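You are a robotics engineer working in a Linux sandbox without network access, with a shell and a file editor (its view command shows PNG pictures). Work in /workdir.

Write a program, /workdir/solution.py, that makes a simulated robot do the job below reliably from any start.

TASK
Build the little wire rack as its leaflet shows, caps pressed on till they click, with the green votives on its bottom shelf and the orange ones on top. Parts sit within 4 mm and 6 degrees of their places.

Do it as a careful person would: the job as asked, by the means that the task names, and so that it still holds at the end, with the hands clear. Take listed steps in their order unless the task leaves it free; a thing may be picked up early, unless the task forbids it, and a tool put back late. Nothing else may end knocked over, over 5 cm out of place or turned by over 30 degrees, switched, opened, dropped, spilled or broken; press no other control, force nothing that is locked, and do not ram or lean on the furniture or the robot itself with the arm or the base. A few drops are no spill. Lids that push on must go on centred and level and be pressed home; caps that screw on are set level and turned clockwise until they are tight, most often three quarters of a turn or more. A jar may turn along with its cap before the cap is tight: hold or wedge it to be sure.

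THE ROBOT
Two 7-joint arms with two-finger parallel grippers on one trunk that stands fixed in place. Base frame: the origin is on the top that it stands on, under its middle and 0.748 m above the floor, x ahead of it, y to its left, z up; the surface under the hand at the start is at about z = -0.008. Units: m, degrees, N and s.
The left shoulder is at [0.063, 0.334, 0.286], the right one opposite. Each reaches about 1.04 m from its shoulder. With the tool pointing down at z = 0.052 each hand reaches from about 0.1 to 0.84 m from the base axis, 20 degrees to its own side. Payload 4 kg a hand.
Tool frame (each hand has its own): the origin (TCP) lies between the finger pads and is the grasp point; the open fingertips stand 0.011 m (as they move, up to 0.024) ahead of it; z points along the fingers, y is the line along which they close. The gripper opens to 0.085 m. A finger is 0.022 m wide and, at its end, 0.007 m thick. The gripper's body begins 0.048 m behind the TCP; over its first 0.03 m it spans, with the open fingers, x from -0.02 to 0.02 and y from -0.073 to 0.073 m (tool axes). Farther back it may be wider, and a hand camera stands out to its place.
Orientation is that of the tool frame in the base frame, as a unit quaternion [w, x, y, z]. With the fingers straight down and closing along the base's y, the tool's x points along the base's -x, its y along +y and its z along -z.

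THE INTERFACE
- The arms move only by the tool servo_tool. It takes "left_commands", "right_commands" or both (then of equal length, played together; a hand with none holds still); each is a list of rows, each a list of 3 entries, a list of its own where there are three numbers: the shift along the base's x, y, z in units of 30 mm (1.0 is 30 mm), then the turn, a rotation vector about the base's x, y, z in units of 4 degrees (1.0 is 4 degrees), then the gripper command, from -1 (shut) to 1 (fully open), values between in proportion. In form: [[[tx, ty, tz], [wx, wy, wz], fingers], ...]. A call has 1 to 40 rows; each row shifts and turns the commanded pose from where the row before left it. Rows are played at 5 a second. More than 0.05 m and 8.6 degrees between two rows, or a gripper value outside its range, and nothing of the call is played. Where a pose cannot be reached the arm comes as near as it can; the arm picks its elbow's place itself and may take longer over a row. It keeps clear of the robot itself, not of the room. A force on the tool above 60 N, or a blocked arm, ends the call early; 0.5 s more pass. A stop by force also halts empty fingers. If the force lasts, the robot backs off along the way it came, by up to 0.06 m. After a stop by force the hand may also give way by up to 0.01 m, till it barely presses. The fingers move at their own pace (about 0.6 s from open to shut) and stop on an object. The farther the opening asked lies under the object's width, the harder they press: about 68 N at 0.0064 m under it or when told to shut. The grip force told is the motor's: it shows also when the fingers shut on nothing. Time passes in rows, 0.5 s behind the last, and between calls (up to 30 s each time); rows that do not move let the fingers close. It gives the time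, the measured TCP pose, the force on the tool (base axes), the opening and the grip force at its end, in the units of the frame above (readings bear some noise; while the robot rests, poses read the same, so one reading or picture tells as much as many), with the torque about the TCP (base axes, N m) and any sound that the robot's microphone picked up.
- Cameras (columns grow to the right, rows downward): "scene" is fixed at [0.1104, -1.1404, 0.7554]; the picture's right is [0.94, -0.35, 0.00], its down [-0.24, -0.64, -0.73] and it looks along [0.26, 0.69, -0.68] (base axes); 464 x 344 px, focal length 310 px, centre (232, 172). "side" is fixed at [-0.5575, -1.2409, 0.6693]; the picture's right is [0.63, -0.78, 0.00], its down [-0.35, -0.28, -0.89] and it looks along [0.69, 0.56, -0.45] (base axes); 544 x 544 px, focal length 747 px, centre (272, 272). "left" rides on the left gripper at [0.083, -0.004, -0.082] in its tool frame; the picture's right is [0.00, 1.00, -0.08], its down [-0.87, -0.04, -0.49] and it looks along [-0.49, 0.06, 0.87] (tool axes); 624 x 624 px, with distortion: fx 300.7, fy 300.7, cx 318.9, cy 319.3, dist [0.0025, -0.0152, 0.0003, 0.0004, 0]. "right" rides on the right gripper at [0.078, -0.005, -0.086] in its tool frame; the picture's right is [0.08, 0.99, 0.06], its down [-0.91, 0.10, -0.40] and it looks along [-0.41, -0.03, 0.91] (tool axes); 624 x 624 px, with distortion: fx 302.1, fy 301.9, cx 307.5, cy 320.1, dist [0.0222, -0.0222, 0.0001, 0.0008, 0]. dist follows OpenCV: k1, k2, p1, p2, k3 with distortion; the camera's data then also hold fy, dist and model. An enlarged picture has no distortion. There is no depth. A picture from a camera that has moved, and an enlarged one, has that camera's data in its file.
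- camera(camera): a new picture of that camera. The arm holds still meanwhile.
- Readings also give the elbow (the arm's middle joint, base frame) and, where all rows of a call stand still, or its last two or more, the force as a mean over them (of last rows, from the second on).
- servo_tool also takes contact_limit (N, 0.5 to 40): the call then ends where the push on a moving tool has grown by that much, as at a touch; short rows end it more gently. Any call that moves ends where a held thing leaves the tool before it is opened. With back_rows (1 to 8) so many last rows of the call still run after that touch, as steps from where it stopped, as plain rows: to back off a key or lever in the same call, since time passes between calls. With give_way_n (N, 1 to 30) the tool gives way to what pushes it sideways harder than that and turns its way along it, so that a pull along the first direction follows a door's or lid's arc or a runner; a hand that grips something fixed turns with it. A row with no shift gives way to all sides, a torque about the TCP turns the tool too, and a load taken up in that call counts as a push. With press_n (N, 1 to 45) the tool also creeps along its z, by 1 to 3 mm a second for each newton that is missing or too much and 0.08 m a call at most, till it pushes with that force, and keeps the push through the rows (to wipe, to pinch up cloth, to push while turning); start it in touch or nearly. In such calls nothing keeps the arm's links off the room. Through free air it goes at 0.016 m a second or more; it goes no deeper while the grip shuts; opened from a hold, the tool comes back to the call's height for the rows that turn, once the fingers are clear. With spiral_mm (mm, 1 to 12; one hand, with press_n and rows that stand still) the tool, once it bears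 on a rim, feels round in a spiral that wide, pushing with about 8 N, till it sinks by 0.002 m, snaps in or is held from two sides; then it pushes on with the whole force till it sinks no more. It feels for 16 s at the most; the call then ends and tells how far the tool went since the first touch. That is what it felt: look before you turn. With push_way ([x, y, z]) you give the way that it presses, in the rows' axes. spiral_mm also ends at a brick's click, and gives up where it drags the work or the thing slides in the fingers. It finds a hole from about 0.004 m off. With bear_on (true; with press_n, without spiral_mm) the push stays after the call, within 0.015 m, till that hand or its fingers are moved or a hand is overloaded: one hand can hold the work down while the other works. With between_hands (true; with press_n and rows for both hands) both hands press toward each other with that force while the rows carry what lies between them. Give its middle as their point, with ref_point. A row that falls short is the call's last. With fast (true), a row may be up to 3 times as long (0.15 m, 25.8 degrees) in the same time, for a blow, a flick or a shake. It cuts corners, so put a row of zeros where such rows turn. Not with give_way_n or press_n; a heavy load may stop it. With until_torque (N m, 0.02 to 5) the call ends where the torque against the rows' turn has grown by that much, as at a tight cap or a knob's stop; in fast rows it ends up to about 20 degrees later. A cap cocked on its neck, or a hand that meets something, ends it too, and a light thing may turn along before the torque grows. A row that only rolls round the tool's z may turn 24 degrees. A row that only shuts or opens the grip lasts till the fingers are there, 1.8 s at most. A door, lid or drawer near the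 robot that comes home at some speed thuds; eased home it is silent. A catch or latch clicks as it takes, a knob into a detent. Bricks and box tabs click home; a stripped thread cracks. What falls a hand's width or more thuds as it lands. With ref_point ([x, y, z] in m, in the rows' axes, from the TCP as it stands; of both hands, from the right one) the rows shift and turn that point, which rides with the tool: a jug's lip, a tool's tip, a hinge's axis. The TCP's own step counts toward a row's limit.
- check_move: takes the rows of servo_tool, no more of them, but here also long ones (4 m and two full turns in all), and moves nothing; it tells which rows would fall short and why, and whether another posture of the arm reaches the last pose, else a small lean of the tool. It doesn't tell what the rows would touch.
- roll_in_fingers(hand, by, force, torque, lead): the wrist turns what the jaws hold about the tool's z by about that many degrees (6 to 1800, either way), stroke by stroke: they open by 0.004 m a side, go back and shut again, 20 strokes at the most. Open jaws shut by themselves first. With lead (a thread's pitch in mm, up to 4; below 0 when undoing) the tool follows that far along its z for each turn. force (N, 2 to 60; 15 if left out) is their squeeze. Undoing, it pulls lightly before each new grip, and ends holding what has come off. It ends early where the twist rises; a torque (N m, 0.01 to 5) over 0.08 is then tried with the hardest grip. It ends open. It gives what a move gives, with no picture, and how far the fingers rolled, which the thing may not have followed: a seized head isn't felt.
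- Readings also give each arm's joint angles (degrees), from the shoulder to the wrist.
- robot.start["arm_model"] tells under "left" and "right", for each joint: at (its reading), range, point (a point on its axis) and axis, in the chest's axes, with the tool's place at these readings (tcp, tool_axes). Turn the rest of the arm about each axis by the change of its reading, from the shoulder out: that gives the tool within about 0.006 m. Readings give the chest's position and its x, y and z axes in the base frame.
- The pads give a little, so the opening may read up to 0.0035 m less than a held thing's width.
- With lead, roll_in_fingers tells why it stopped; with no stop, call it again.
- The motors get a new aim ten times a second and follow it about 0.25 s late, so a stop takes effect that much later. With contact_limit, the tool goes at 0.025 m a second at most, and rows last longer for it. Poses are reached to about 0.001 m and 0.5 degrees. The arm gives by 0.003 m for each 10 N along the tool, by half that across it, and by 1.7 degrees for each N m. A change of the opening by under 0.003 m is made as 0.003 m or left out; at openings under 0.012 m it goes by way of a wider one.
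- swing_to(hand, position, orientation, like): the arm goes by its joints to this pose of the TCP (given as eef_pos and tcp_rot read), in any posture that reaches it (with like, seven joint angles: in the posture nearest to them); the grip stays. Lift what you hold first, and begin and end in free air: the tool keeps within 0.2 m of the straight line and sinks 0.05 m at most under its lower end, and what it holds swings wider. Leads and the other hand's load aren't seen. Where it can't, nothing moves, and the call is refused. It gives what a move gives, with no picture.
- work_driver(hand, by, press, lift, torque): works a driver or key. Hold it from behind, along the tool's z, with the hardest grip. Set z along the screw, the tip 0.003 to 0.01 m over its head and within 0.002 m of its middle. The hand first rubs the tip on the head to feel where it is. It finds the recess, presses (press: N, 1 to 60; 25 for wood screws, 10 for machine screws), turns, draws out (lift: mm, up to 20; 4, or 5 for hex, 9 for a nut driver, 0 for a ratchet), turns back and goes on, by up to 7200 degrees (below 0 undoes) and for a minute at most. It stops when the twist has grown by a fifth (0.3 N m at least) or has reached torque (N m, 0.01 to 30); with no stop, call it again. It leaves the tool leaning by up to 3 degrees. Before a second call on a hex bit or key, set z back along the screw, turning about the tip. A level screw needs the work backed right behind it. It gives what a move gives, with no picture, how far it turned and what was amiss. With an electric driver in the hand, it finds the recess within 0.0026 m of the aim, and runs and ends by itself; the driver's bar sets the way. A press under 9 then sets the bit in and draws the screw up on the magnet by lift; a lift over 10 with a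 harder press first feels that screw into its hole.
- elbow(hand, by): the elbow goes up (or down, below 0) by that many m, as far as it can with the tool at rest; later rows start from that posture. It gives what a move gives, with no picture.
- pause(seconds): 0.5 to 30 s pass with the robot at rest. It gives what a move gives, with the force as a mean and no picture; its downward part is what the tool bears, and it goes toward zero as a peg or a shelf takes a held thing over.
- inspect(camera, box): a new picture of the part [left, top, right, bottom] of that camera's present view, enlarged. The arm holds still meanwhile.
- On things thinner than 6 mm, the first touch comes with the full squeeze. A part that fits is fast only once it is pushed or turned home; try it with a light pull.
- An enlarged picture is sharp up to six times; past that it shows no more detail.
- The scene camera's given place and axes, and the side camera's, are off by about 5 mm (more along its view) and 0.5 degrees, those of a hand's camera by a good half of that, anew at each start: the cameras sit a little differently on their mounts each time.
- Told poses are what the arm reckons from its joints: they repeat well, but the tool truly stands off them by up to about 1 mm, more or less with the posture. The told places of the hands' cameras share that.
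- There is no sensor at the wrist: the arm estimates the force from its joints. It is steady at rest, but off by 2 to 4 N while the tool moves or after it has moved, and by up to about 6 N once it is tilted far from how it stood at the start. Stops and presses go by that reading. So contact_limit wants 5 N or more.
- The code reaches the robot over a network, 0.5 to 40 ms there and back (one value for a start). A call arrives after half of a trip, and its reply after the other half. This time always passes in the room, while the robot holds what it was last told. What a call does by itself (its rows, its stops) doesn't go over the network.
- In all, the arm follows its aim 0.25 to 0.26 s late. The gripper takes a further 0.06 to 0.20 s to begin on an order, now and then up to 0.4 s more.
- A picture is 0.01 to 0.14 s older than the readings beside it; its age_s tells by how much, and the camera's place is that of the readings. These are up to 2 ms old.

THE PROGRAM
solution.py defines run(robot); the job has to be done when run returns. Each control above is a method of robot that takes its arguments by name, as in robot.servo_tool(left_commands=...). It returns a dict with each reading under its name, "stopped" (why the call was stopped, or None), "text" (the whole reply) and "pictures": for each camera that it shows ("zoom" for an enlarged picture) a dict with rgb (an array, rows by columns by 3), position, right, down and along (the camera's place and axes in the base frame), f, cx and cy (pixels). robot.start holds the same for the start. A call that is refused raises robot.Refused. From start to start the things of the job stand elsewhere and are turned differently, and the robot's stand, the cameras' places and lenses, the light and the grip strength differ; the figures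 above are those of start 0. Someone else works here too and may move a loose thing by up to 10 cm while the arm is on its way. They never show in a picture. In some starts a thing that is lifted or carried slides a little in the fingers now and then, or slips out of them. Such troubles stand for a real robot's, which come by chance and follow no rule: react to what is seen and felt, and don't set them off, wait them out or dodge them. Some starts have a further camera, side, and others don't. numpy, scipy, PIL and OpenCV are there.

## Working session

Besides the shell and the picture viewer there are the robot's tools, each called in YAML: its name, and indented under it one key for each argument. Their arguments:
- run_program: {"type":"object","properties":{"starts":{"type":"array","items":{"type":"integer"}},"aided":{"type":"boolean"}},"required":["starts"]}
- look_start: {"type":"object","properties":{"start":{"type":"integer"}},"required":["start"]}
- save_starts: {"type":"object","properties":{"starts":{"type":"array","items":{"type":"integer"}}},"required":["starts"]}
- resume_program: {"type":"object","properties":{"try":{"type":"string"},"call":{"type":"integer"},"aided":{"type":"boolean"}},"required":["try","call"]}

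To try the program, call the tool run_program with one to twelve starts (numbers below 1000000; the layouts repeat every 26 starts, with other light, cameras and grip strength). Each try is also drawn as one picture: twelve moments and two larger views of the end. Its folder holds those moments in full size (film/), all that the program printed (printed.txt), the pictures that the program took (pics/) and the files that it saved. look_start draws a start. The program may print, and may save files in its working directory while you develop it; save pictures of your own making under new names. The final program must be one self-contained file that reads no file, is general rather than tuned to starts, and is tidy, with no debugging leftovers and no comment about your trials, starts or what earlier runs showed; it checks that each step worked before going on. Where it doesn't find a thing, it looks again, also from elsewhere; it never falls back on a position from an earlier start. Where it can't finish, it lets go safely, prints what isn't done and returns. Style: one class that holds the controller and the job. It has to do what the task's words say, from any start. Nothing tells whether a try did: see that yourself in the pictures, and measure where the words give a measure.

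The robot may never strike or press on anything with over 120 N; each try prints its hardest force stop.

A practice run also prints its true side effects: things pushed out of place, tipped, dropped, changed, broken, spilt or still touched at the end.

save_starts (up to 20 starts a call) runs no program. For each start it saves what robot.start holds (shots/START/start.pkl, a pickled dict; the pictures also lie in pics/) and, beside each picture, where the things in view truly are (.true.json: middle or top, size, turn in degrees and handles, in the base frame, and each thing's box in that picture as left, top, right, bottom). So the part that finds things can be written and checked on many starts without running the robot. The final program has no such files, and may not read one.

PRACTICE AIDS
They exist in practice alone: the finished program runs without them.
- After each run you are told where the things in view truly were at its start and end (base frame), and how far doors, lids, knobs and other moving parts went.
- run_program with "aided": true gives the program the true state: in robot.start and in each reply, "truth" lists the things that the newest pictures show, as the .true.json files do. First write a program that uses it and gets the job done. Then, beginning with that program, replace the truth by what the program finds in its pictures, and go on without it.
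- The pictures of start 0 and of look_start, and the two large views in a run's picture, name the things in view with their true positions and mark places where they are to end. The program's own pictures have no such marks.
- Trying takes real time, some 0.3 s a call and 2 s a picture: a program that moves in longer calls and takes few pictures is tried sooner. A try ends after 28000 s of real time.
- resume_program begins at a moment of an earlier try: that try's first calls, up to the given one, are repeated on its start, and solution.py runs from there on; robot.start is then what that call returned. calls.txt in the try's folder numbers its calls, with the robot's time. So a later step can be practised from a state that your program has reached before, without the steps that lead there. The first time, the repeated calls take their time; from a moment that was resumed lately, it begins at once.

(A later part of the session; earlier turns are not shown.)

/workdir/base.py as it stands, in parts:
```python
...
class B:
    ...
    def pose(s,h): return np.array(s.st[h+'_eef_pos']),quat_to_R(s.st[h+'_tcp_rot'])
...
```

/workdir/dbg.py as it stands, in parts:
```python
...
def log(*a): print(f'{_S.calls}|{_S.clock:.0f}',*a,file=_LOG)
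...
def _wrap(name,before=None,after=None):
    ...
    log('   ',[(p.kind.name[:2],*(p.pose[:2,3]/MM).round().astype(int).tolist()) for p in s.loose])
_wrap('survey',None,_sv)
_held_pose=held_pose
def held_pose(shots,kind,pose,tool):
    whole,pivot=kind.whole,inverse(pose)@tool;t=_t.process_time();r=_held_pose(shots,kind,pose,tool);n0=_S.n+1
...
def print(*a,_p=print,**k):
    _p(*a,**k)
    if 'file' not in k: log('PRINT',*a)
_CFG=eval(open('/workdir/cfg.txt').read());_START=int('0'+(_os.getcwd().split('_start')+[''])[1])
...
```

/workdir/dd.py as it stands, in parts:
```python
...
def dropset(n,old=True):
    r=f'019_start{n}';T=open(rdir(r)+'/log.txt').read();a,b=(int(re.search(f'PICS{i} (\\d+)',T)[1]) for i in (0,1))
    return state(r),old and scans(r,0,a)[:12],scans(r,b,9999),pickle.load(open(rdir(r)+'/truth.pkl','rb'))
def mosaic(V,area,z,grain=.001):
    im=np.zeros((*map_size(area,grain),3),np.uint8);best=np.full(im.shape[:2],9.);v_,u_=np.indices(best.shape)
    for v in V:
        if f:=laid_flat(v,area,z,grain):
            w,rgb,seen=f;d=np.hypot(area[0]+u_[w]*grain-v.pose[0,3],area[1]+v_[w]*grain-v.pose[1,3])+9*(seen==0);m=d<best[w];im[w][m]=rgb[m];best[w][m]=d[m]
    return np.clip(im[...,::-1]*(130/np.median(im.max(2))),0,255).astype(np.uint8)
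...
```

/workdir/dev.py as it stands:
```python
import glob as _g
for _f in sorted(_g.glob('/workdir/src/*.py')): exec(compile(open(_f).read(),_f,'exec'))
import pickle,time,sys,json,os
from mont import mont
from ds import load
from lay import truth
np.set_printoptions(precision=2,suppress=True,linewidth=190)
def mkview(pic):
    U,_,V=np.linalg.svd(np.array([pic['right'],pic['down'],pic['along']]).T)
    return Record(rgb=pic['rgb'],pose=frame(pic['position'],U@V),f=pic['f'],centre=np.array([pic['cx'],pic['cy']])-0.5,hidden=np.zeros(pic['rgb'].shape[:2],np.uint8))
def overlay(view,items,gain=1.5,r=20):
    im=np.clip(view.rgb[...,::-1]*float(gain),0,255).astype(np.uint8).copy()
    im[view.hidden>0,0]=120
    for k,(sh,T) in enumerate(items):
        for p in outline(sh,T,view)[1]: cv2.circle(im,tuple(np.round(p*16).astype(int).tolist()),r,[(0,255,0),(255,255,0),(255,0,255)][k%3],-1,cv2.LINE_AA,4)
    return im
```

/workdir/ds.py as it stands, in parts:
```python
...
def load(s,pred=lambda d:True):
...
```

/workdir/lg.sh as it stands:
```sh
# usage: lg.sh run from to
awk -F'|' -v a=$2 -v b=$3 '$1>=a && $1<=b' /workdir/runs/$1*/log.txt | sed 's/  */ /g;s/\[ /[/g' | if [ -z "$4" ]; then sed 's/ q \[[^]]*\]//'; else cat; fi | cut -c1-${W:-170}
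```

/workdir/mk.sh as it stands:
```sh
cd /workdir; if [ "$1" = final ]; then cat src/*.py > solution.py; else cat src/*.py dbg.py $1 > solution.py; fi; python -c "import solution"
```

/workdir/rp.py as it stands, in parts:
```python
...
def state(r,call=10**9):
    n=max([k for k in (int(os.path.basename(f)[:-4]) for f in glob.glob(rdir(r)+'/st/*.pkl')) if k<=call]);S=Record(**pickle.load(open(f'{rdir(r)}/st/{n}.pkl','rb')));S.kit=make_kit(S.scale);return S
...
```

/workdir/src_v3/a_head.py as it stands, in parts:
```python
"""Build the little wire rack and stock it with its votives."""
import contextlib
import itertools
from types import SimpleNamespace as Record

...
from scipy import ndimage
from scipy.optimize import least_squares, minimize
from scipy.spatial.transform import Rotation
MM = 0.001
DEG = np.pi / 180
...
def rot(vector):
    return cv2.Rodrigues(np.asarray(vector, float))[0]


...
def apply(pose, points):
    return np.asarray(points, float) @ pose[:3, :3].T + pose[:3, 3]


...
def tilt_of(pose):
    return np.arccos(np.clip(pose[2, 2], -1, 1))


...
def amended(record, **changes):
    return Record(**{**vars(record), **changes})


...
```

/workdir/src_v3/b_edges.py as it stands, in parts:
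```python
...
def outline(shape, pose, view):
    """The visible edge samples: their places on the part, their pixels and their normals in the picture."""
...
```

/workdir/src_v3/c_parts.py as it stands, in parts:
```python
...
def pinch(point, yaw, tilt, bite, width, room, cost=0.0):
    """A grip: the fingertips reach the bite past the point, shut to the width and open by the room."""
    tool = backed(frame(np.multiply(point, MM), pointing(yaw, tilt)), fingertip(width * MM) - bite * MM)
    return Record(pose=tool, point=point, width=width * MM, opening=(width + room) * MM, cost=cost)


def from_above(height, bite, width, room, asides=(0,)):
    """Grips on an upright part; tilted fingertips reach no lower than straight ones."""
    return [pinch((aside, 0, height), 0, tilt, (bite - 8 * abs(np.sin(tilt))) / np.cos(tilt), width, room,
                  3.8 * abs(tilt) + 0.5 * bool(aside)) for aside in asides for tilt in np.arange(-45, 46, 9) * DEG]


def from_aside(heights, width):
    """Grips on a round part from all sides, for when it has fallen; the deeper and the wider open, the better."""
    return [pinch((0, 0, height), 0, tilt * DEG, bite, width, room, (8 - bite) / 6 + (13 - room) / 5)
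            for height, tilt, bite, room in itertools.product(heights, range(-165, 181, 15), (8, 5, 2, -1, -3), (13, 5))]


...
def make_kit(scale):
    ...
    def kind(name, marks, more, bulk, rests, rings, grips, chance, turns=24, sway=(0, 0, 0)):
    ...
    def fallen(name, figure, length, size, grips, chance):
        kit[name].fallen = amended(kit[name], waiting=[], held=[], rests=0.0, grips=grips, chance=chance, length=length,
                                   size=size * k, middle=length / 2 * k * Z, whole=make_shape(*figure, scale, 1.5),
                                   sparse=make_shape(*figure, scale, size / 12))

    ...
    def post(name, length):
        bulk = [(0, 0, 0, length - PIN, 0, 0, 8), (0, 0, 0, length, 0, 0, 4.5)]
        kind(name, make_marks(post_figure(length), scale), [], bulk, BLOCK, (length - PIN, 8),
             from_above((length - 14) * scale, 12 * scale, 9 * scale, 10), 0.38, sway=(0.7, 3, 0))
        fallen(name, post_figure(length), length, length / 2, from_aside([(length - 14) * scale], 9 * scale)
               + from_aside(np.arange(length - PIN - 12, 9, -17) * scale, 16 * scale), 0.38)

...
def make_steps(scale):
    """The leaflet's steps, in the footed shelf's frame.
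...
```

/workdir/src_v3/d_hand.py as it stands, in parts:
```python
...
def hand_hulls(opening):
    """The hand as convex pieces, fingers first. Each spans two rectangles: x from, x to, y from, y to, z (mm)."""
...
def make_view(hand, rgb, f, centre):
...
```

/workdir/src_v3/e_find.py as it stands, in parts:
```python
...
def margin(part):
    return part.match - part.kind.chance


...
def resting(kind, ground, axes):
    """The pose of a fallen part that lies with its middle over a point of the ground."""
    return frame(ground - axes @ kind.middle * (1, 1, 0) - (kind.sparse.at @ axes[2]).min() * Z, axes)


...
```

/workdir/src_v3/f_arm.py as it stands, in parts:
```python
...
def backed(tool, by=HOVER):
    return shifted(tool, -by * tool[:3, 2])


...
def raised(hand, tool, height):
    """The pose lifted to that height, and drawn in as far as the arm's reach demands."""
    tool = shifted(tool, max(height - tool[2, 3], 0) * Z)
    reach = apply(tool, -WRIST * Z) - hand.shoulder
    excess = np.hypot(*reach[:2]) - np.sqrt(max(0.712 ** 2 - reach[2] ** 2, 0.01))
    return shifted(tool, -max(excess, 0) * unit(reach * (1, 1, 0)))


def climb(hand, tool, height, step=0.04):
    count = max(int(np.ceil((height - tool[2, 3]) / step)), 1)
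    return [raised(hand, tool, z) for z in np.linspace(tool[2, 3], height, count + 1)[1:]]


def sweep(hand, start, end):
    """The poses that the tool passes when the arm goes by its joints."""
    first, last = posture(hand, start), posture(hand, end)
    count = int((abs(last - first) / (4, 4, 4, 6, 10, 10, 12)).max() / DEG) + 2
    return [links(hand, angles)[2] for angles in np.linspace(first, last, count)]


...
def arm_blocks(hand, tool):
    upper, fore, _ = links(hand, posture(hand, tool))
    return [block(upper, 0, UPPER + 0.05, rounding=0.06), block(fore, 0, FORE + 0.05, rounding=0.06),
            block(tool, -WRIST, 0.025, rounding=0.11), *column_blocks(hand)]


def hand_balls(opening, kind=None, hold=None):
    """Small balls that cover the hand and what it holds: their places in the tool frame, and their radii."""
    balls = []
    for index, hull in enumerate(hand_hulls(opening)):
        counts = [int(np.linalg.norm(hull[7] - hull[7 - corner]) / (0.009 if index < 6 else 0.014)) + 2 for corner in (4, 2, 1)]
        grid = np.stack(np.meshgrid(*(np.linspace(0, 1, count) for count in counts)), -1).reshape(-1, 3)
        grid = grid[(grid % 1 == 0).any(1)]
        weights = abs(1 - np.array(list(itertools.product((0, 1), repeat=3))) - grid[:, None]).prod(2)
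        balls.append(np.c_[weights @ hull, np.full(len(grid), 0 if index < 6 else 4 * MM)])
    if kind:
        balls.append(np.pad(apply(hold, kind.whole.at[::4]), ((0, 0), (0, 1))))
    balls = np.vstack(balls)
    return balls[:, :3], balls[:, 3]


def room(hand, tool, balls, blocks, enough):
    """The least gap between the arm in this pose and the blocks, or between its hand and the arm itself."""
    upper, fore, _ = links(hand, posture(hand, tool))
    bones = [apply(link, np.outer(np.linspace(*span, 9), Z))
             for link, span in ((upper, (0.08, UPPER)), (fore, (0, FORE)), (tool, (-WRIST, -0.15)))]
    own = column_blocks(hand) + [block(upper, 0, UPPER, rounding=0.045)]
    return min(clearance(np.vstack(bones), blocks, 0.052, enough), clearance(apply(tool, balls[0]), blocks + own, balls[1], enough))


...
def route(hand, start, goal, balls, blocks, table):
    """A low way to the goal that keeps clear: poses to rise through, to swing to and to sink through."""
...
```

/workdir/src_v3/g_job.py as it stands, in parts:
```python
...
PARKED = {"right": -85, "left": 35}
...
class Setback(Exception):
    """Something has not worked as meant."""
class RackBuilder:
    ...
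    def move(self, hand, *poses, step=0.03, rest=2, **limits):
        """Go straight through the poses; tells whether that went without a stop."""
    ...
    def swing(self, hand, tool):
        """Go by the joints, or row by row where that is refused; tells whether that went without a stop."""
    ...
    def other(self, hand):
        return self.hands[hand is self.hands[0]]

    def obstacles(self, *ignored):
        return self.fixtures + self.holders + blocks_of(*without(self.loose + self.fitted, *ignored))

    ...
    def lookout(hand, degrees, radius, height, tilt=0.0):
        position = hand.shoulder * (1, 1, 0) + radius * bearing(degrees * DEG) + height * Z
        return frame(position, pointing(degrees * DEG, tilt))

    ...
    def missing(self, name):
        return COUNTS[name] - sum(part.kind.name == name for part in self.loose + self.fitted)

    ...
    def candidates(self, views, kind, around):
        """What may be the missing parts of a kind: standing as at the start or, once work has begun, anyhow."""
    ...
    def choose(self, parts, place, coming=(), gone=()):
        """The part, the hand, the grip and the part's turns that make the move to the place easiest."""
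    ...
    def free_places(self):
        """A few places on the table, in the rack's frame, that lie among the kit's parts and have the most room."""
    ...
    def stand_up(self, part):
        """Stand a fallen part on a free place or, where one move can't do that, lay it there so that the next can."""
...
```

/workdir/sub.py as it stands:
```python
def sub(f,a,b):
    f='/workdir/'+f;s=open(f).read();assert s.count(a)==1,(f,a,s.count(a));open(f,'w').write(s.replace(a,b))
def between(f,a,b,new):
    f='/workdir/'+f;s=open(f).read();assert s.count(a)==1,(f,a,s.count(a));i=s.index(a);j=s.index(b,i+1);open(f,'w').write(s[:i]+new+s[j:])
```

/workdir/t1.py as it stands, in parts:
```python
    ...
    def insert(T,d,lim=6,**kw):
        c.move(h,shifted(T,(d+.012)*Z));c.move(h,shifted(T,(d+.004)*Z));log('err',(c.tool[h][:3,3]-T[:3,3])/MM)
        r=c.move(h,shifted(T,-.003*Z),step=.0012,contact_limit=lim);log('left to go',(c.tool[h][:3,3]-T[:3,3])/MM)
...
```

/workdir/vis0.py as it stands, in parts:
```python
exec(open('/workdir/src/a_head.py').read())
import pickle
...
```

View /workdir/runs/021_start65/film.png

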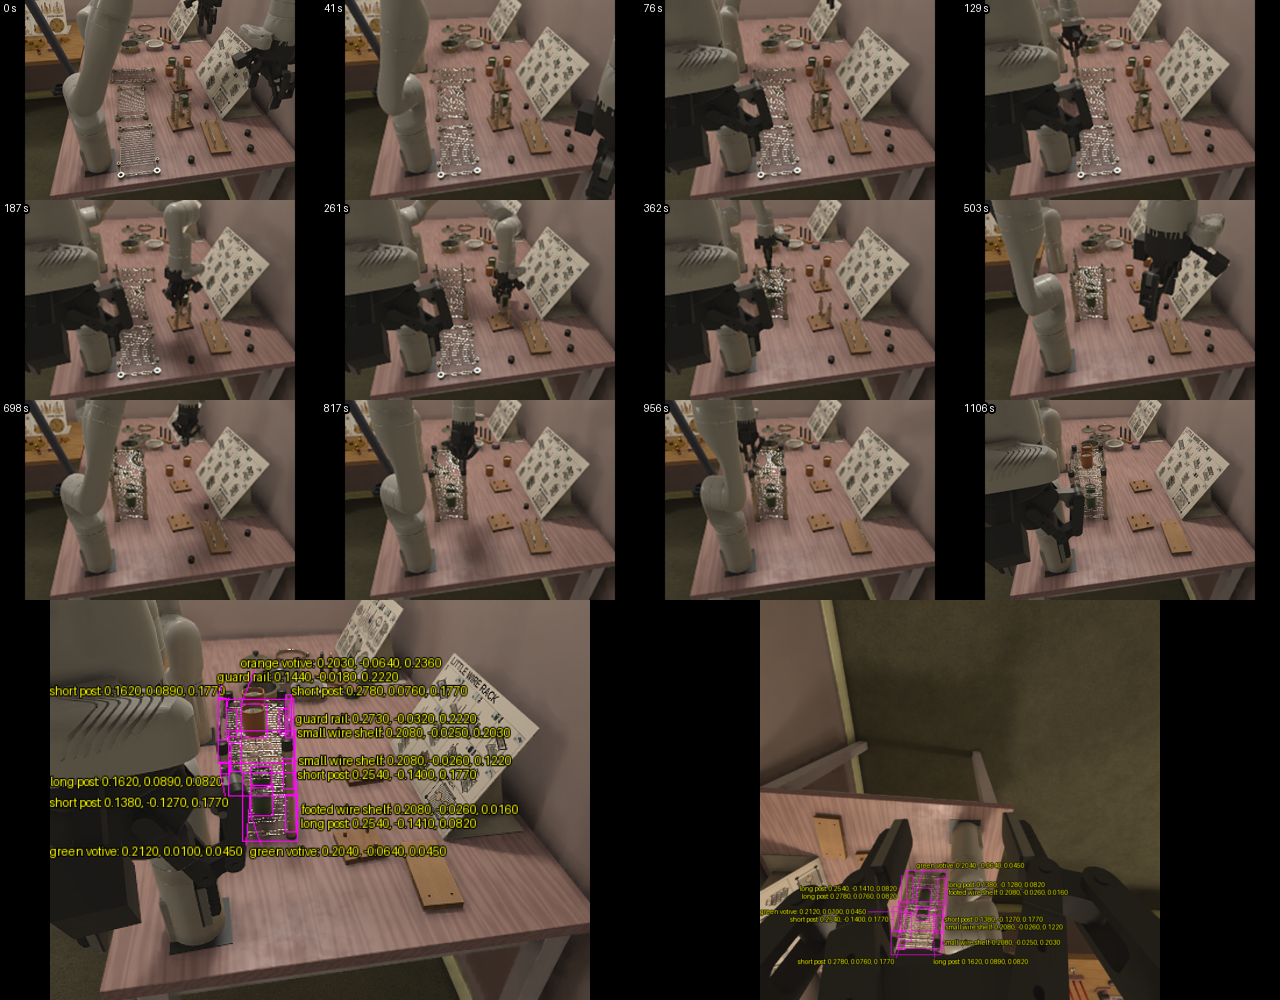

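```bash
cd /workdir; sh lg.sh 021_start65 362 376; echo; sh lg.sh 021_start72 494 507; sh lg.sh 021_start72 544 560; echo; sh lg.sh 021_start67 150 161;  sh lg.sh 021_start67 122 122;  sh lg.sh 021_start67 201 201
```

```text
362|471 servo l [254.2 -140.2 222.5] F [1.2 1.0 -1.0] w 9.2 75.6 * {'stopped': 'touch'}
362|471 SEAT True [0.5 -0.0 0.8]
363|472 servo l [254.2 -140.2 222.5] F [1.1 1.0 -1.6] w 19.2 0.2 
364|475 servo l [254.1 -139.9 282.4] F [0.2 1.5 -1.8] w 19.2 0.1 
365|475 M locate #65 [-0.8 0.2 0.0 0.0 0.0 0.0] 66/0.0/1
365|475 CARRY True
365|475 PLAN short post left [417.2 -209.8 13.6] cost 0.0 tilt 0 0 part 0 0 
366|476 servo l [254.1 -139.9 282.3] F [0.2 1.5 -1.9] w 19.2 0.1 
367|478 swing l [417.1 -210.0 200.0] F [0.9 0.4 -1.2] w 19.2 0.0 
368|479 servo l [417.4 -209.7 166.9] F [1.2 0.5 -1.4] w 19.2 0.0 
369|479 M locate #66 [1.0 1.0 -0.0 0.0 0.0 0.0] 78/0.0/-1
370|481 servo l [418.4 -208.7 147.0] F [1.0 0.4 0.4] w 19.2 0.0 
371|484 servo l [418.3 -208.9 106.1] F [1.5 0.2 -0.1] w 19.2 0.1 
372|486 servo l [418.3 -208.9 106.2] F [1.7 0.2 0.1] w 9.2 76.0 
373|487 servo l [418.6 -208.6 141.5] F [0.4 1.5 -1.4] w 8.9 75.8 
374|489 servo l [418.5 -209.0 234.5] F [0.4 0.3 0.5] w 0.0 54.7 * {'stopped': 'the held thing left the tool; the comman'}
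374|489 !! fly a short post slipped out of the fingers
374|489 !! put a short post slipped out of the fingers
374|489 PRINT Setback: a short post slipped out of the fingers; looking again.
375|490 servo l [418.4 -208.9 234.3] F [0.1 0.0 0.0] w 18.7 0.0 
376|493 servo l [418.6 -209.3 294.8] F [1.3 1.0 -2.6] w 18.7 0.0 

494|637 servo r [235.8 13.7 234.4] F [-1.2 -0.1 21.2] w 0.0 39.4 
495|638 servo r [236.1 13.5 234.3] F [-2.0 0.3 22.9] w 0.0 39.1 
496|639 servo r [236.6 13.7 233.8] F [-2.5 -0.8 26.2] w 0.0 38.8 * {'heard': 'snap'}
497|640 servo r [236.0 13.3 234.3] F [0.1 -0.5 3.1] w 0.0 39.0 
498|643 servo r [231.3 17.5 278.1] F [-0.2 0.7 0.3] w 0.0 37.7 
498|643 CARRY True
498|643 PLAN cap right [386.7 -491.9 -1.2] cost 2.9 tilt 0 0 part 0 0 
499|646 servo r [231.4 17.4 277.9] F [-0.3 0.6 0.3] w 0.0 37.5 
500|649 swing r [417.4 -208.4 236.9] F [-0.7 1.6 0.8] w 0.0 37.5 
501|652 swing r [386.3 -492.5 200.6] F [0.7 0.3 0.2] w 0.0 37.3 
502|654 servo r [387.0 -491.2 84.8] F [-0.7 0.1 0.8] w 0.0 37.8 
503|654 M locate #99 [1.3 0.2 -0.1 0.0 0.0 0.0] 82/0.0/-2
504|655 servo r [388.7 -491.1 64.9] F [0.0 -0.9 1.3] w 29.9 0.1 
505|658 servo r [387.6 -492.2 26.0] F [-0.2 -0.3 0.7] w 29.9 0.0 
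506|660 servo r [387.6 -492.2 25.9] F [-0.2 -0.3 0.7] w 0.0 39.5 
506|660 !! pick the fingers missed a cap
506|660 PRINT Setback: the fingers missed a cap; looking again.
507|661 servo r [387.6 -492.2 25.9] F [-0.2 -0.3 0.7] w 29.9 0.1 
544|681 SURVEY 0.9346 -1.1 [('vo', 91), ('vo', 89), ('ca', 88), ('ca', 82), ('ra', 79), ('ra', 79), ('ca', 87)] MB 269 real 982
544|681 [('vo', 467, 109), ('vo', 505, -152), ('ca', 342, -403), ('ca', 584, -382), ('ra', 512, -381), ('ra', 476, -391), ('ca', 454, -493)]
544|681 CARRY False
544|681 STEP cap
545|682 servo r [547.2 -443.4 340.1] F [0.0 -0.9 -0.8] w 29.9 0.0 
546|686 swing r [250.1 -82.7 339.0] F [-0.1 0.3 0.0] w 29.9 0.1 
547|687 servo r [251.2 -83.4 337.7] F [-0.8 0.4 0.2] w 29.9 0.0 
551|687 M find_rack #100 [-0.2 0.9 -0.2 0.0 0.0 -0.0] 53/0.2/-2 63/0.2/2 72/0.2/-3 92/0.2/-1
551|687 PLAN cap right [454.0 -492.8 -1.4] cost 2.9 tilt 0 0 part 0 0 
552|691 servo r [251.2 -83.4 337.7] F [-0.8 0.4 0.2] w 29.9 0.1 
553|694 swing r [423.4 -233.2 274.2] F [-0.8 0.4 0.7] w 29.9 0.0 
554|697 swing r [453.9 -493.0 199.6] F [1.1 0.9 0.6] w 29.9 0.1 
555|699 servo r [453.9 -492.7 85.9] F [-0.4 0.3 -0.4] w 29.9 0.1 
556|699 M locate #104 [1.7 0.5 -0.1 0.0 0.0 0.0] 80/0.0/-2
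557|700 servo r [455.8 -492.5 65.3] F [0.1 -0.8 0.3] w 29.9 0.0 
558|703 servo r [455.8 -492.2 24.9] F [0.5 0.2 0.8] w 29.9 0.1 
559|705 servo r [455.8 -492.2 24.9] F [0.5 0.2 1.1] w 19.5 48.4 
560|706 servo r [455.8 -492.5 59.8] F [-0.5 0.5 -1.2] w 19.5 48.6 

150|142 M put #7 [1.5 1.2 0.0 0.0 0.0 0.0] 76/0.0/-1
151|144 servo l [184.3 -245.7 188.2] F [0.6 -0.7 -0.4] w 8.3 62.6 
152|146 servo l [184.0 -247.1 161.4] F [-0.2 -2.0 -0.7] w 8.3 62.8 
153|148 servo l [183.0 -246.3 152.6] F [-0.8 -1.3 -0.3] w 8.3 62.8 
154|152 servo l [183.1 -246.4 134.8] F [-0.6 -1.2 0.3] w 8.3 62.3 * {'stopped': 'touch'}
154|152 SEAT True [-0.7 -0.1 0.7]
155|153 servo l [183.1 -246.4 134.8] F [-0.8 -1.4 0.0] w 18.7 0.0 
156|156 servo l [184.6 -237.1 193.9] F [0.9 -0.1 0.6] w 18.7 0.1 
157|156 M locate #8 [-0.2 -1.2 -0.0 0.0 0.0 0.0] 75/0.0/-0
157|156 CARRY True
157|156 PLAN long post left [391.2 -419.6 13.5] cost 2.0 tilt 27 27 part 0 0 
158|159 servo l [185.6 -237.3 200.3] F [0.0 -0.6 -0.1] w 18.7 0.1 
159|161 swing l [382.6 -386.1 198.9] F [-0.8 -1.1 0.2] w 18.7 0.0 
160|162 servo l [382.0 -386.8 183.4] F [-0.8 -0.8 -0.1] w 18.7 0.1 
160|162 M locate #9 NONE 
160|162 !! locate a long post is not where it should be
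160|162 !! pick a long post is not where it should be
160|162 PRINT Setback: a long post is not where it should be; looking again.
161|163 servo l [382.1 -387.6 199.3] F [-1.7 -2.0 0.1] w 18.7 0.0 
122|81 SURVEY 0.9513 -0.1 [('fo', 67), ('sh', 84), ('sh', 78), ('lo', 63), ('lo', 56), ('lo', 56), ('lo', 55), ('sh', 62), ('sh', 62), ('sh', 59), ('sh', 57), ('vo', 94),
122|81 [('fo', 222, -357), ('sh', 202, -12), ('sh', 247, -648), ('lo', 378, -223), ('lo', 391, -420), ('lo', 417, -473), ('lo', 428, -442), ('sh', 394, -288), ('sh', 420,
122|81 STEP long post
201|190 SURVEY 0.9513 -0.1 [('sh', 84), ('sh', 78), ('sh', 62), ('sh', 62), ('sh', 59), ('vo', 94), ('vo', 90), ('vo', 89), ('vo', 88), ('ca', 91), ('ca', 88), ('ca', 87)
201|190 [('sh', 202, -12), ('sh', 247, -648), ('sh', 394, -288), ('sh', 420, -240), ('sh', 436, -272), ('vo', 472, -47), ('vo', 385, 27), ('vo', 159, -184), ('vo', 441, -
201|190 CARRY False
201|190 STEP long post
```

```bash
cd /workdir && sh lg.sh 021_start67 205 220 | grep -v servo; cat > /tmp/v1.py <<'E'
import sys;sys.path.insert(0,'/workdir')
from rp import *
S=state('021_start67')
for h in S.hands:
  for name in('long post','short post','cap','votive'):
    k=S.kit[name]
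    for w in (0,.019,.055,.085):
      o=[]
      for g in k.grips:
        h.tool=backed(g.pose);h.width=w;v=make_view(h,np.zeros((624,624,3),np.uint8),*h.lens[1:]);sh=k.marks[0].shape
        o.append('%d'%(100*len(outline(sh,np.eye(4),v)[0])/len(sh.at)))
      print(h.name,name,w,*o)
    o=[]
    for g in k.grips:
        h.tool=g.pose;h.width=g.width;v=make_view(h,np.zeros((624,624,3),np.uint8),*h.lens[1:]);sh=k.marks[0].shape
        o.append('%d'%(100*len(outline(sh,np.eye(4),v)[0])/len(sh.at)))
    print('   held',*o,len(sh.at))
E
python /tmp/v1.py
```

```text
208|199 M find_rack #9 [-1.0 -0.4 0.3 0.0 0.0 0.3] 74/0.0/-1 77/0.1/-0 83/0.1/-0 73/0.1/1
208|199 PLAN long post right [391.0 -419.7 13.6] cost 1.5 tilt 9 9 part 0 0 
210|206 swing r [396.7 -409.9 199.9] F [-0.1 0.0 -0.2] w 85.3 0.0 
212|207 M locate #13 [0.3 0.5 -0.0 0.0 0.0 0.0] 75/0.0/0
218|220 swing r [165.1 -455.0 269.6] F [-0.7 -0.8 -1.9] w 8.3 62.7 
220|222 M feel #14 [-0.0 -0.0 0.0 -0.1 0.0 0.0] 73 0.3s
right long post 0 38 59 16 58 61 62 62 62 62 62 63
right long post 0.019 62 59 16 58 61 62 62 62 62 62 63
right long post 0.055 62 59 16 58 61 62 62 62 62 62 63
right long post 0.085 62 59 16 58 61 62 62 62 62 62 63
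   held 16 7 19 31 40 43 45 46 47 47 48 888
right short post 0 53 62 22 61 63 64 65 65 65 65 66
right short post 0.019 64 62 22 61 63 64 65 65 65 65 66
right short post 0.055 64 62 22 61 63 64 65 65 65 65 66
right short post 0.085 64 62 22 61 63 64 65 65 65 65 66
   held 16 9 17 22 34 38 42 44 45 45 46 684
right cap 0 79 78 39 77 79 80 81 81 81 81 81
right cap 0.019 79 78 39 77 79 80 81 81 81 81 81
right cap 0.055 79 78 39 77 79 80 81 81 81 81 81
right cap 0.085 79 78 39 77 79 80 81 81 81 81 81
   held 36 23 36 38 37 37 38 36 37 37 38 122
right votive 0 53 40 38 38 45 39 38 48 55 62 65
right votive 0.019 54 46 42 39 47 40 38 46 50 51 47
right votive 0.055 54 47 47 47 56 52 52 62 70 75 78
right votive 0.085 54 47 47 47 56 52 52 62 70 75 78
   held 29 30 28 29 29 30 38 47 52 56 30 204
left long post 0 38 59 15 58 62 62 62 63 63 63 63
left long post 0.019 61 59 15 58 62 62 62 63 63 63 63
left long post 0.055 61 59 15 58 62 62 62 63 63 63 63
left long post 0.085 61 59 15 58 62 62 62 63 63 63 63
   held 19 7 19 31 41 45 47 47 48 50 50 888
left short post 0 52 62 20 61 64 64 65 66 66 66 66
left short post 0.019 63 62 20 61 64 64 65 66 66 66 66
left short post 0.055 63 62 20 61 64 64 65 66 66 66 66
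left short post 0.085 63 62 20 61 64 64 65 66 66 66 66
   held 19 10 19 23 35 40 44 45 46 48 49 684
left cap 0 80 77 39 77 79 80 81 81 81 81 81
left cap 0.019 80 77 39 77 79 80 81 81 81 81 81
left cap 0.055 80 77 39 77 79 80 81 81 81 81 81
left cap 0.085 80 77 39 77 79 80 81 81 81 81 81
   held 36 22 39 40 39 38 37 38 40 37 38 122
left votive 0 52 40 39 38 45 39 38 48 55 61 66
left votive 0.019 53 46 43 40 46 40 38 47 51 52 47
left votive 0.055 53 47 47 47 55 52 52 63 70 75 78
left votive 0.085 53 47 47 47 55 52 52 63 70 75 78
   held 30 28 29 30 29 30 39 47 53 57 32 204
```

```bash
cd /workdir && python - <<'E'
from sub import *
between('src/c_parts.py','def from_above(','def from_aside(','''def from_above(height, bite, width, room, asides=(0,), least_tilt=-45):
    """Grips on an upright part; tilted fingertips reach no lower than straight ones."""
    return [pinch((aside, 0, height), 0, tilt, (bite - 8 * abs(np.sin(tilt))) / np.cos(tilt), width, room,
                  3.8 * abs(tilt) + 0.5 * bool(aside)) for aside in asides for tilt in np.arange(least_tilt, 46, 9) * DEG]


''')
sub('src/c_parts.py','9 * scale, 10), 0.38, sway','9 * scale, 10, least_tilt=-18), 0.38, sway')
E
cat > r1.py <<'E'
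# offline rescue: find the dropped parts of run 019 and plan to stand them up
from dd import *
import p1
cv2.setNumThreads(1)
class D(p1.Dry):
    def __init__(s,n):
        S,_,s.V,s.T=dropset(n,0);vars(s).update(vars(S));s.phantoms=[];s.out=[];s.steps=make_steps(s.scale)
        for p in s.loose+s.fitted: p.kind=s.kit[p.kind.name]
        for h in s.hands: h.tool=s.lookout(h,PARKED[h.name],.34,.42);h.parked=h.side<0;h.load=None
    def scan(s,around=None): return s.V
    def find_again(s,p): s.out.append('NOPLAN')
    def carry(s,P,st=None):
        A=P.part.pose@P.spin@P.grip.pose;B=s.rack.pose@P.place@P.grip.pose
        s.out.append(f'{P.hand.name[0]} c{P.cost:.1f} g{P.grip.cost:.1f} h{P.grip.point[2]:.0f} t{180-tilt_of(A)/DEG:.0f}>{180-tilt_of(B)/DEG:.0f} to{tilt_of(P.place)/DEG:.0f}')
        P.part.pose=s.rack.pose@P.place
ims=[]
for n in map(int,sys.argv[1:]):
    d=D(n)
    for name in('long post','short post','votive','cap'):
        t=time.time();C=d.candidates(d.V,d.kit[name],None)[:d.missing(name)];t=time.time()-t
        d.loose+=[p for p in C if margin(p)>0]
        for p in C:
            c=apply(p.pose,d.kit[name].fallen.middle);e=min([np.linalg.norm(c-x['centre']) for x in d.T if name in x['name']]+[.999])/MM
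            d.out=[];t1=time.time();P0=p.pose
            if not p.kind.waiting and margin(p)>0: d.stand_up(p)
            p.pose=P0
            print(n,name,'%.0fs m%.0f z%.0f tilt%.0f e%.0f'%(t,100*margin(p),(c[2]-d.table)/MM,tilt_of(P0)/DEG,e),'up' if p.kind.waiting else '',*d.out,'%.0fs'%(time.time()-t1),flush=True)
E
(timeout 560 python r1.py 1 3 > /tmp/a.txt 2>&1 &) ; timeout 560 python r1.py 4 6 > /tmp/b.txt 2>&1; sleep 10; cat /tmp/a.txt /tmp/b.txt
```

```text
1 long post 142s m35 z8 tilt90 e2  r c5.3 g1.0 h107 t30>60 to0 4s
1 long post 142s m21 z17 tilt102 e4  l c4.7 g0.0 h46 t57>45 to0 4s
1 short post 113s m9 z46 tilt0 e1 up 0s
1 short post 113s m8 z24 tilt71 e4  r c7.7 g1.8 h34 t11>60 to0 2s
1 votive 52s m34 z25 tilt0 e174 up 0s
1 votive 52s m33 z41 tilt0 e4 up 0s
1 votive 52s m10 z42 tilt90 e1  l c1.2 g0.0 h25 t0>0 to90 15s
1 cap 78s m24 z11 tilt0 e999 up 0s
1 cap 78s m15 z10 tilt90 e999  r c11.1 g1.8 h10 t30>60 to0 1s
1 cap 78s m5 z11 tilt0 e999 up 0s
3 long post 118s m29 z8 tilt90 e1  r c2.4 g0.5 h84 t30>60 to0 2s
3 long post 118s m16 z29 tilt90 e22  r c4.8 g1.8 h112 t30>60 to0 4s
4 long post 151s m29 z24 tilt86 e2  l c5.2 g1.0 h104 t26>60 to0 3s
4 long post 151s m23 z8 tilt90 e1  NOPLAN 134s
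4 short post 128s m32 z8 tilt90 e6  NOPLAN 112s
4 short post 128s m29 z59 tilt0 e1 up 0s
```

```bash
cd /workdir && cat > r2.py <<'E'
# cache candidates of run 019 -> cand/N.pkl
from dd import *
import p1
cv2.setNumThreads(1);os.makedirs('cand',exist_ok=True)
for n in map(int,sys.argv[1:]):
    S,_,V,T=dropset(n,0);d=RackBuilder.__new__(RackBuilder);vars(d).update(vars(S));d.phantoms=[];d.steps=make_steps(d.scale)
    for p in d.loose+d.fitted: p.kind=d.kit[p.kind.name]
    out=[]
    for name in('long post','short post','votive','cap'):
        C=d.candidates(V,d.kit[name],None);m=d.missing(name)
        d.loose+=[p for p in C[:m] if margin(p)>0];out+=[(name,bool(p.kind.waiting),p.pose,p.match,i<m) for i,p in enumerate(C[:m+2])]
    pickle.dump(out,open(f'cand/{n}.pkl','wb'));print(n,flush=True)
E
nohup python r2.py 4 1 8 13 18 22 > /tmp/a.txt 2>&1 &
nohup python r2.py 6 3 10 16 20 24 > /tmp/b.txt 2>&1 &
cat > /tmp/v2.py <<'E'
import sys;sys.path.insert(0,'/workdir')
from dd import *
S,_,V,T=dropset(4,0);c=S.rack.pose[:3,3];A=np.array([.05,c[1]-.36,.7,c[1]+.44]);im=mosaic(V,A,S.table+.008,.0008)
for t in T:
    if 'post' in t['name']:
        p=((np.array(t['centre'][:2])-A[:2])/.0008).astype(int).tolist();cv2.putText(im,t['name'][0]+'%d'%(1000*(t['centre'][2]-S.table)),p,0,.6,(0,255,255),2)
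cv2.imwrite('v/a.png',im)
E
python /tmp/v2.py
```

```text
(no output)
```

View /workdir/v/a.png

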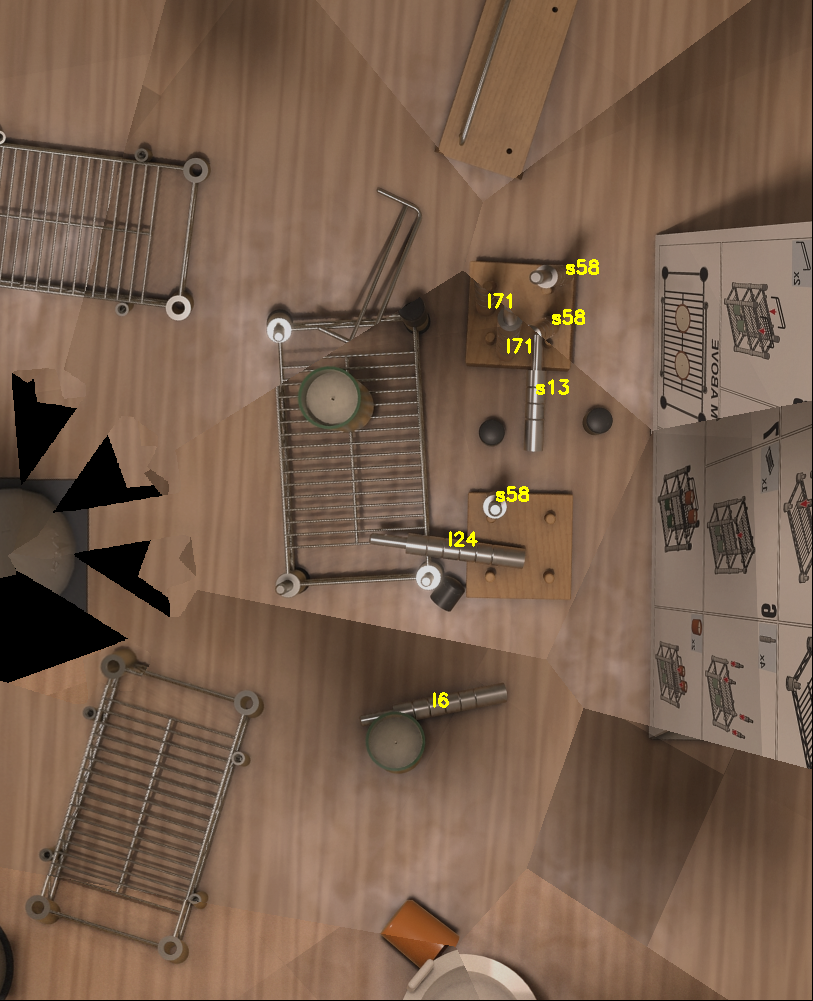

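```bash
cd /workdir && cat > r3.py <<'E'
# plan rescues from cand/N.pkl
from dd import *
import p1
cv2.setNumThreads(1)
class D(p1.Dry):
    def __init__(s,n):
        vars(s).update(vars(state(f'019_start{n}')));s.phantoms=[];s.out=[];s.steps=make_steps(s.scale)
        for p in s.loose+s.fitted: p.kind=s.kit[p.kind.name]
        for h in s.hands: h.tool=s.lookout(h,PARKED[h.name],.34,.42);h.parked=h.side<0;h.load=None
        s.C=[Record(kind=s.kit[k] if up else s.kit[k].fallen,pose=P,match=m) for k,up,P,m,use in pickle.load(open(f'cand/{n}.pkl','rb')) if use]
    def find_again(s,p): s.out.append('NOPLAN')
    def carry(s,P,st=None):
        A=P.part.pose@P.spin@P.grip.pose;B=s.rack.pose@P.place@P.grip.pose
        s.out.append(f'{P.hand.name[0]} c{P.cost:.1f} g{P.grip.cost:.1f} h{P.grip.point[2]:.0f} t{180-tilt_of(A)/DEG:.0f}>{180-tilt_of(B)/DEG:.0f} to{tilt_of(P.place)/DEG:.0f}')
        P.part.pose=s.rack.pose@P.place
if __name__=='__main__':
  for n in map(int,sys.argv[1:]):
    d=D(n);L=d.loose
    for p in d.C:
        if p.kind.waiting or margin(p)<0: continue
        d.loose=L+[p];d.out=[];t=time.time();c=apply(p.pose,p.kind.middle);t0=tilt_of(p.pose)
        for _ in range(3):
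            d.stand_up(p)
            if tilt_of(p.pose)<.1 or 'NOPLAN' in d.out: break
        print(n,p.kind.name,'z%.0f tilt%.0f'%((c[2]-d.table)/MM,t0/DEG),'P%d'%len(d.free_places()),' | '.join(d.out),'%.0fs'%(time.time()-t),flush=True)
E
sleep 420; cat /tmp/a.txt /tmp/b.txt; timeout 150 python r3.py 4
```

```text
4
6
4 long post z24 tilt86 P6 l c5.2 g1.0 h104 t26>60 to0 10s
```

```bash
cd /workdir && cat > /tmp/v3.py <<'E'
import sys;sys.path.insert(0,'/workdir')
from r3 import *
d=D(4);L=d.loose
P=[p for p in d.C if not p.kind.waiting and 'post' in p.kind.name][1:]
for p in P[:2]:
    d.loose=L+[p];pl=d.free_places();print(p.kind.name,p.pose[:3,3]/MM,p.pose[:3,2],[(d.rack.pose@q)[:2,3].round(2).tolist() for q in pl])
    for yaw in (90,270,0,180):
        bed=pl[0]@resting(p.kind,np.zeros(3),rot(yaw*DEG*Z)@rot(90*DEG*X));t=time.time()
        a=d.choose([amended(p,pose=d.rack.pose@bed)],pl[0],gone=[p]);t1=time.time();b=d.choose([p],bed)
        print(yaw,(d.rack.pose@bed)[:3,2],(d.rack.pose@bed)[2,3]-d.table,a.cost,b.cost,'%.0f %.0f'%(t1-t,time.time()-t1),flush=True)
E
timeout 500 python /tmp/v3.py
```

```text
long post [ 453.61 -216.38    7.87] [-0.98  0.18  0.  ] [[0.31, -0.62], [0.47, -0.12], [0.51, -0.44], [0.39, -0.58], [0.51, -0.24], [0.35, -0.68]]
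90 [ 1. -0.  0.] 0.007789336297962044 2.815453293261878 inf 9 29
270 [-1.  0.  0.] 0.007789336297962044 3.3344665786583016 inf 7 20
0 [ 0. -1.  0.] 0.007789336297962044 2.6887812252112466 inf 5 19
180 [0. 1. 0.] 0.007789336297962044 4.336760810038514 inf 8 17
short post [ 472.7  -410.67    7.87] [ 0.1 -1.   0. ] [[0.31, -0.62], [0.47, -0.2], [0.47, -0.12], [0.39, -0.58], [0.41, -0.24], [0.53, -0.46]]
90 [ 1. -0.  0.] 0.007807010839499876 2.874949321569386 inf 4 16
270 [-1.  0.  0.] 0.007807010839499876 3.746919293591211 inf 5 13
0 [ 0. -1.  0.] 0.007807010839499876 2.9392744080706343 inf 4 11
180 [0. 1. 0.] 0.007807010839499876 4.398216682599056 inf 5 13
```

```bash
cd /workdir && python - <<'E'
from sub import *
between('src/f_arm.py','def hand_balls(','def room(','''@functools.lru_cache(16)
def hand_cover(opening):
    balls = []
    for index, hull in enumerate(hand_hulls(opening)):
        spacing, radius = (9 * MM, 0) if index < 6 else (14 * MM, 4 * MM)
        counts = [int(np.linalg.norm(hull[7] - hull[7 - corner]) / spacing) + 2 for corner in (4, 2, 1)]
        grid = np.stack(np.meshgrid(*(np.linspace(0, 1, count) for count in counts)), -1).reshape(-1, 3)
        grid = grid[(grid % 1 == 0).any(1)]
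        weights = abs(1 - np.array(list(itertools.product((0, 1), repeat=3))) - grid[:, None]).prod(2)
        balls.append(np.c_[weights @ hull, np.full(len(grid), radius)])
    return np.vstack(balls)


def hand_balls(opening, kind=None, hold=None):
    """Small balls that cover the hand and what it holds: their places in the tool frame, and their radii.

    A fallen part counts as a little smaller than it is, since it may lie against things.
    """
    balls = hand_cover(opening)
    if kind:
        radius = 0 if kind.waiting else -6 * MM
        balls = np.vstack([balls, np.insert(apply(hold, kind.whole.at[::4]), 3, radius, axis=1)])
    return balls[:, :3], balls[:, 3]


''')
sub('src/a_head.py','import contextlib\n','import contextlib\nimport functools\n')
sub('src/a_head.py','least_squares, minimize','least_squares')
E
timeout 560 python r3.py 4 6; cat /tmp/a.txt /tmp/b.txt
```

```text
4 long post z24 tilt86 P6 l c5.2 g1.0 h104 t26>60 to0 3s
4 long post z8 tilt90 P6 l c8.9 g1.8 h11 t30>60 to0 3s
4 short post z8 tilt90 P6 NOPLAN 44s
4 votive z21 tilt90 P6 r c2.5 g0.0 h38 t30>60 to0 2s
4 votive z21 tilt90 P6 r c5.3 g1.8 h38 t30>60 to0 1s
4 cap z10 tilt90 P6 NOPLAN 12s
4 cap z11 tilt180 P6 r c7.2 g1.8 h10 t60>30 to90 | l c8.3 g1.8 h10 t30>60 to0 23s
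6 short post z9 tilt90 P6 r c6.7 g1.8 h19 t30>30 to90 | r c4.2 g0.5 h19 t30>60 to0 11s
6 votive z24 tilt90 P6 NOPLAN 22s
6 votive z36 tilt90 P6 r c3.4 g0.5 h42 t31>60 to0 3s
4
6
3
```

```bash
cd /workdir; pgrep -af r2.py; cat /tmp/a.txt /tmp/b.txt; cat > t5.py <<'E'


# ---- injected drops
_R=np.random.default_rng(_START);_fly=RackBuilder.fly
_DROPS=list(_CFG['drops'].get(_START,[]))
def _dfly(s,h,goal):
    if h.load and h.load.kind.waiting and _DROPS and s.rack:
        k=next(i for i,st in enumerate(s.steps) if len(st.done)<len(st.places))
        if (k,len(s.steps[k].done))==_DROPS[0] and h.load.kind.name==s.steps[k].name:
            _DROPS.pop(0);o=s.other(h)
            up,sw,down=route(h,h.tool,goal,hand_balls(h.width,h.load.kind,h.hold),s.obstacles(h.load)+arm_blocks(o,o.tool),s.table);u=_R.random()
            if u<.6: z=_R.uniform(h.tool[2,3],up[-1][2,3]);s.move(h,*climb(h,h.tool,z));rest=[raised(h,h.tool,z+.05)]
            else:
                s.move(h,*up);W=sweep(h,h.tool,sw[0]);i=_R.integers(len(W));s.swing(h,W[i]);rest=W[i:i+4]
            log('DROP',h.load.kind.name,h.load.pose[:3,3]/MM,round(u,2));h.load=None;h.opening=h.width+.008;s.move(h,*rest,rest=5)
            raise Setback('injected')
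    return _fly(s,h,goal)
RackBuilder.fly=_dfly
E
python - <<'E'
from sub import *
sub('dbg.py',"_wrap('survey',None,_sv)\n","""_wrap('survey',None,_sv)
_wrap('candidates',None,lambda s,r,v,k,a:s.rack and log('CAND',k.name,s.missing(k.name),'all' if a is None else 'near',[('%d'%(100*margin(p)),*(apply(p.pose,p.kind.bulk[:,3].max()/2*Z)/MM).round().astype(int).tolist(),'up' if p.kind.waiting else int(tilt_of(p.pose)/DEG)) for p in r[:s.missing(k.name)+2]],'cpu',int(_t.process_time())))
""")
E
sleep 540; cat /tmp/a.txt /tmp/b.txt
```

```text
4
1
8
6
3
10
4
1
8
13
6
3
10
16
```

```bash
cd /workdir; pgrep -af r2.py | cut -c1-20; cat /tmp/a.txt /tmp/b.txt | xargs; ls cand t5.py; grep -c CAND dbg.py
```

```text
4 1 8 13 18 22 6 3 10 16 20 24
t5.py

cand:
1.pkl
10.pkl
13.pkl
16.pkl
18.pkl
20.pkl
22.pkl
24.pkl
3.pkl
4.pkl
6.pkl
8.pkl
1
```

```bash
cd /workdir; (timeout 550 python r3.py 1 8 13 18 22 > /tmp/a.txt 2>&1 &) ; timeout 550 python r3.py 3 10 16 20 24 > /tmp/b.txt 2>&1; sleep 20; cat /tmp/a.txt /tmp/b.txt
```

```text
1 long post z8 tilt90 P6 r c3.3 g1.0 h107 t30>60 to0 0s
1 long post z17 tilt102 P6 l c4.7 g0.0 h46 t57>45 to0 2s
1 short post z24 tilt71 P6 r c6.4 g0.0 h17 t11>60 to0 1s
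1 votive z42 tilt90 P6 r c2.3 g0.0 h39 t30>60 to0 1s
1 cap z10 tilt90 P6 r c11.2 g1.8 h10 t30>60 to0 0s
8 long post z23 tilt83 P6 l c6.3 g0.0 h27 t23>60 to0 1s
8 long post z25 tilt90 P6 l c5.5 g1.8 h74 t30>60 to0 2s
8 short post z89 tilt130 P6 r c2.6 g0.5 h73 t28>15 to90 | l c3.5 g1.0 h48 t30>60 to0 5s
8 votive z23 tilt180 P6 l c3.0 g0.0 h10 t60>30 to90 | r c2.5 g0.0 h23 t30>60 to0 12s
8 cap z27 tilt90 P6 l c6.8 g1.8 h9 t45>45 to0 1s
13 long post z8 tilt90 P6 r c2.8 g0.5 h83 t30>60 to0 1s
13 long post z21 tilt90 P6 l c3.6 g1.8 h65 t0>0 to90 | r c7.3 g1.8 h12 t30>60 to0 7s
13 short post z28 tilt90 P6 r c4.9 g1.8 h81 t30>60 to0 1s
13 cap z11 tilt90 P6 r c1.1 g0.0 h10 t0>0 to90 | r c6.0 g1.8 h10 t30>60 to0 2s
13 cap z11 tilt90 P6 r c1.2 g0.0 h10 t0>0 to90 | r c7.0 g1.8 h10 t30>60 to0 3s
18 long post z20 tilt96 P6 r c6.4 g1.8 h59 t36>60 to0 1s
18 short post z26 tilt90 P6 r c8.5 g1.8 h73 t45>45 to0 0s
18 votive z21 tilt90 P6 r c7.7 g1.5 h10 t45>45 to0 1s
18 votive z19 tilt93 P6 r c7.0 g1.8 h23 t33>60 to0 1s
18 cap z10 tilt90 P6 l c6.8 g1.8 h9 t30>60 to0 1s
18 cap z10 tilt180 P6 r c5.6 g1.8 h9 t60>30 to90 | l c6.9 g1.8 h9 t30>60 to0 5s
22 short post z8 tilt90 P6 NOPLAN 8s
22 short post z8 tilt90 P6 NOPLAN 7s
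22 votive z41 tilt90 P6 r c3.7 g0.0 h25 t30>60 to0 1s
22 votive z45 tilt95 P6 r c0.9 g0.0 h11 t10>0 to90 | r c11.9 g2.6 h25 t30>60 to0 5s
22 cap z11 tilt180 P6 r c8.1 g0.5 h10 t60>30 to90 | r c7.8 g1.8 h10 t30>60 to0 3s
22 cap z11 tilt180 P6 NOPLAN 4s
3 long post z8 tilt90 P6 r c2.4 g0.5 h84 t30>60 to0 1s
3 long post z29 tilt90 P6 r c4.8 g1.8 h112 t30>60 to0 2s
3 short post z8 tilt90 P6 NOPLAN 25s
3 votive z26 tilt180 P6 l c3.3 g0.0 h12 t60>30 to90 | r c6.5 g1.8 h12 t30>60 to0 11s
3 cap z11 tilt90 P6 r c7.6 g1.8 h11 t30>60 to0 1s
10 long post z28 tilt90 P6 l c4.0 g1.8 h64 t15>15 to90 | l c10.7 g1.0 h82 t30>60 to0 5s
10 votive z23 tilt87 P6 r c2.2 g0.0 h40 t57>30 to0 1s
10 votive z23 tilt90 P6 r c1.8 g0.0 h40 t0>0 to90 | l c3.3 g0.0 h26 t30>60 to0 4s
10 cap z11 tilt180 P6 r c8.3 g2.6 h10 t60>30 to90 | l c6.5 g1.8 h10 t30>60 to0 5s
10 cap z11 tilt90 P6 NOPLAN 4s
16 long post z8 tilt90 P6 r c6.2 g1.6 h12 t0>0 to90 | r c3.5 g1.0 h80 t30>60 to0 3s
16 votive z22 tilt90 P6 r c2.9 g0.0 h39 t45>45 to0 1s
16 votive z48 tilt95 P6 r c3.1 g0.0 h25 t50>45 to0 1s
16 cap z12 tilt84 P6 r c6.9 g1.8 h10 t24>60 to0 1s
20 long post z25 tilt90 P6 l c5.1 g1.8 h43 t15>15 to90 | l c4.8 g1.0 h100 t30>60 to0 13s
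20 long post z7 tilt90 P6 r c8.5 g1.8 h27 t0>0 to90 | r c8.6 g1.0 h11 t30>60 to0 11s
20 short post z7 tilt90 P6 r c2.2 g0.0 h16 t0>0 to90 | l c4.7 g1.5 h73 t45>45 to0 4s
20 short post z21 tilt88 P6 l c4.3 g0.0 h73 t28>60 to0 1s
20 votive z21 tilt90 P6 r c1.9 g0.0 h23 t15>15 to90 | r c7.6 g1.8 h36 t30>60 to0 5s
20 votive z40 tilt93 P6 r c4.3 g1.0 h36 t33>60 to0 4s
20 cap z10 tilt180 P6 NOPLAN 1s
20 cap z10 tilt90 P6 l c8.3 g1.8 h9 t30>60 to0 1s
20 cap z10 tilt90 P6 NOPLAN 2s
24 long post z8 tilt90 P6 r c7.6 g1.0 h11 t30>60 to0 1s
24 short post z8 tilt90 P6 r c2.6 g0.0 h17 t0>0 to90 | r c9.3 g1.0 h17 t30>60 to0 4s
24 votive z40 tilt90 P6 r c2.3 g0.0 h37 t30>60 to0 1s
24 votive z69 tilt90 P6 l c2.3 g0.0 h37 t31>60 to0 2s
24 cap z10 tilt90 P6 r c6.6 g1.8 h10 t30>60 to0 1s
```

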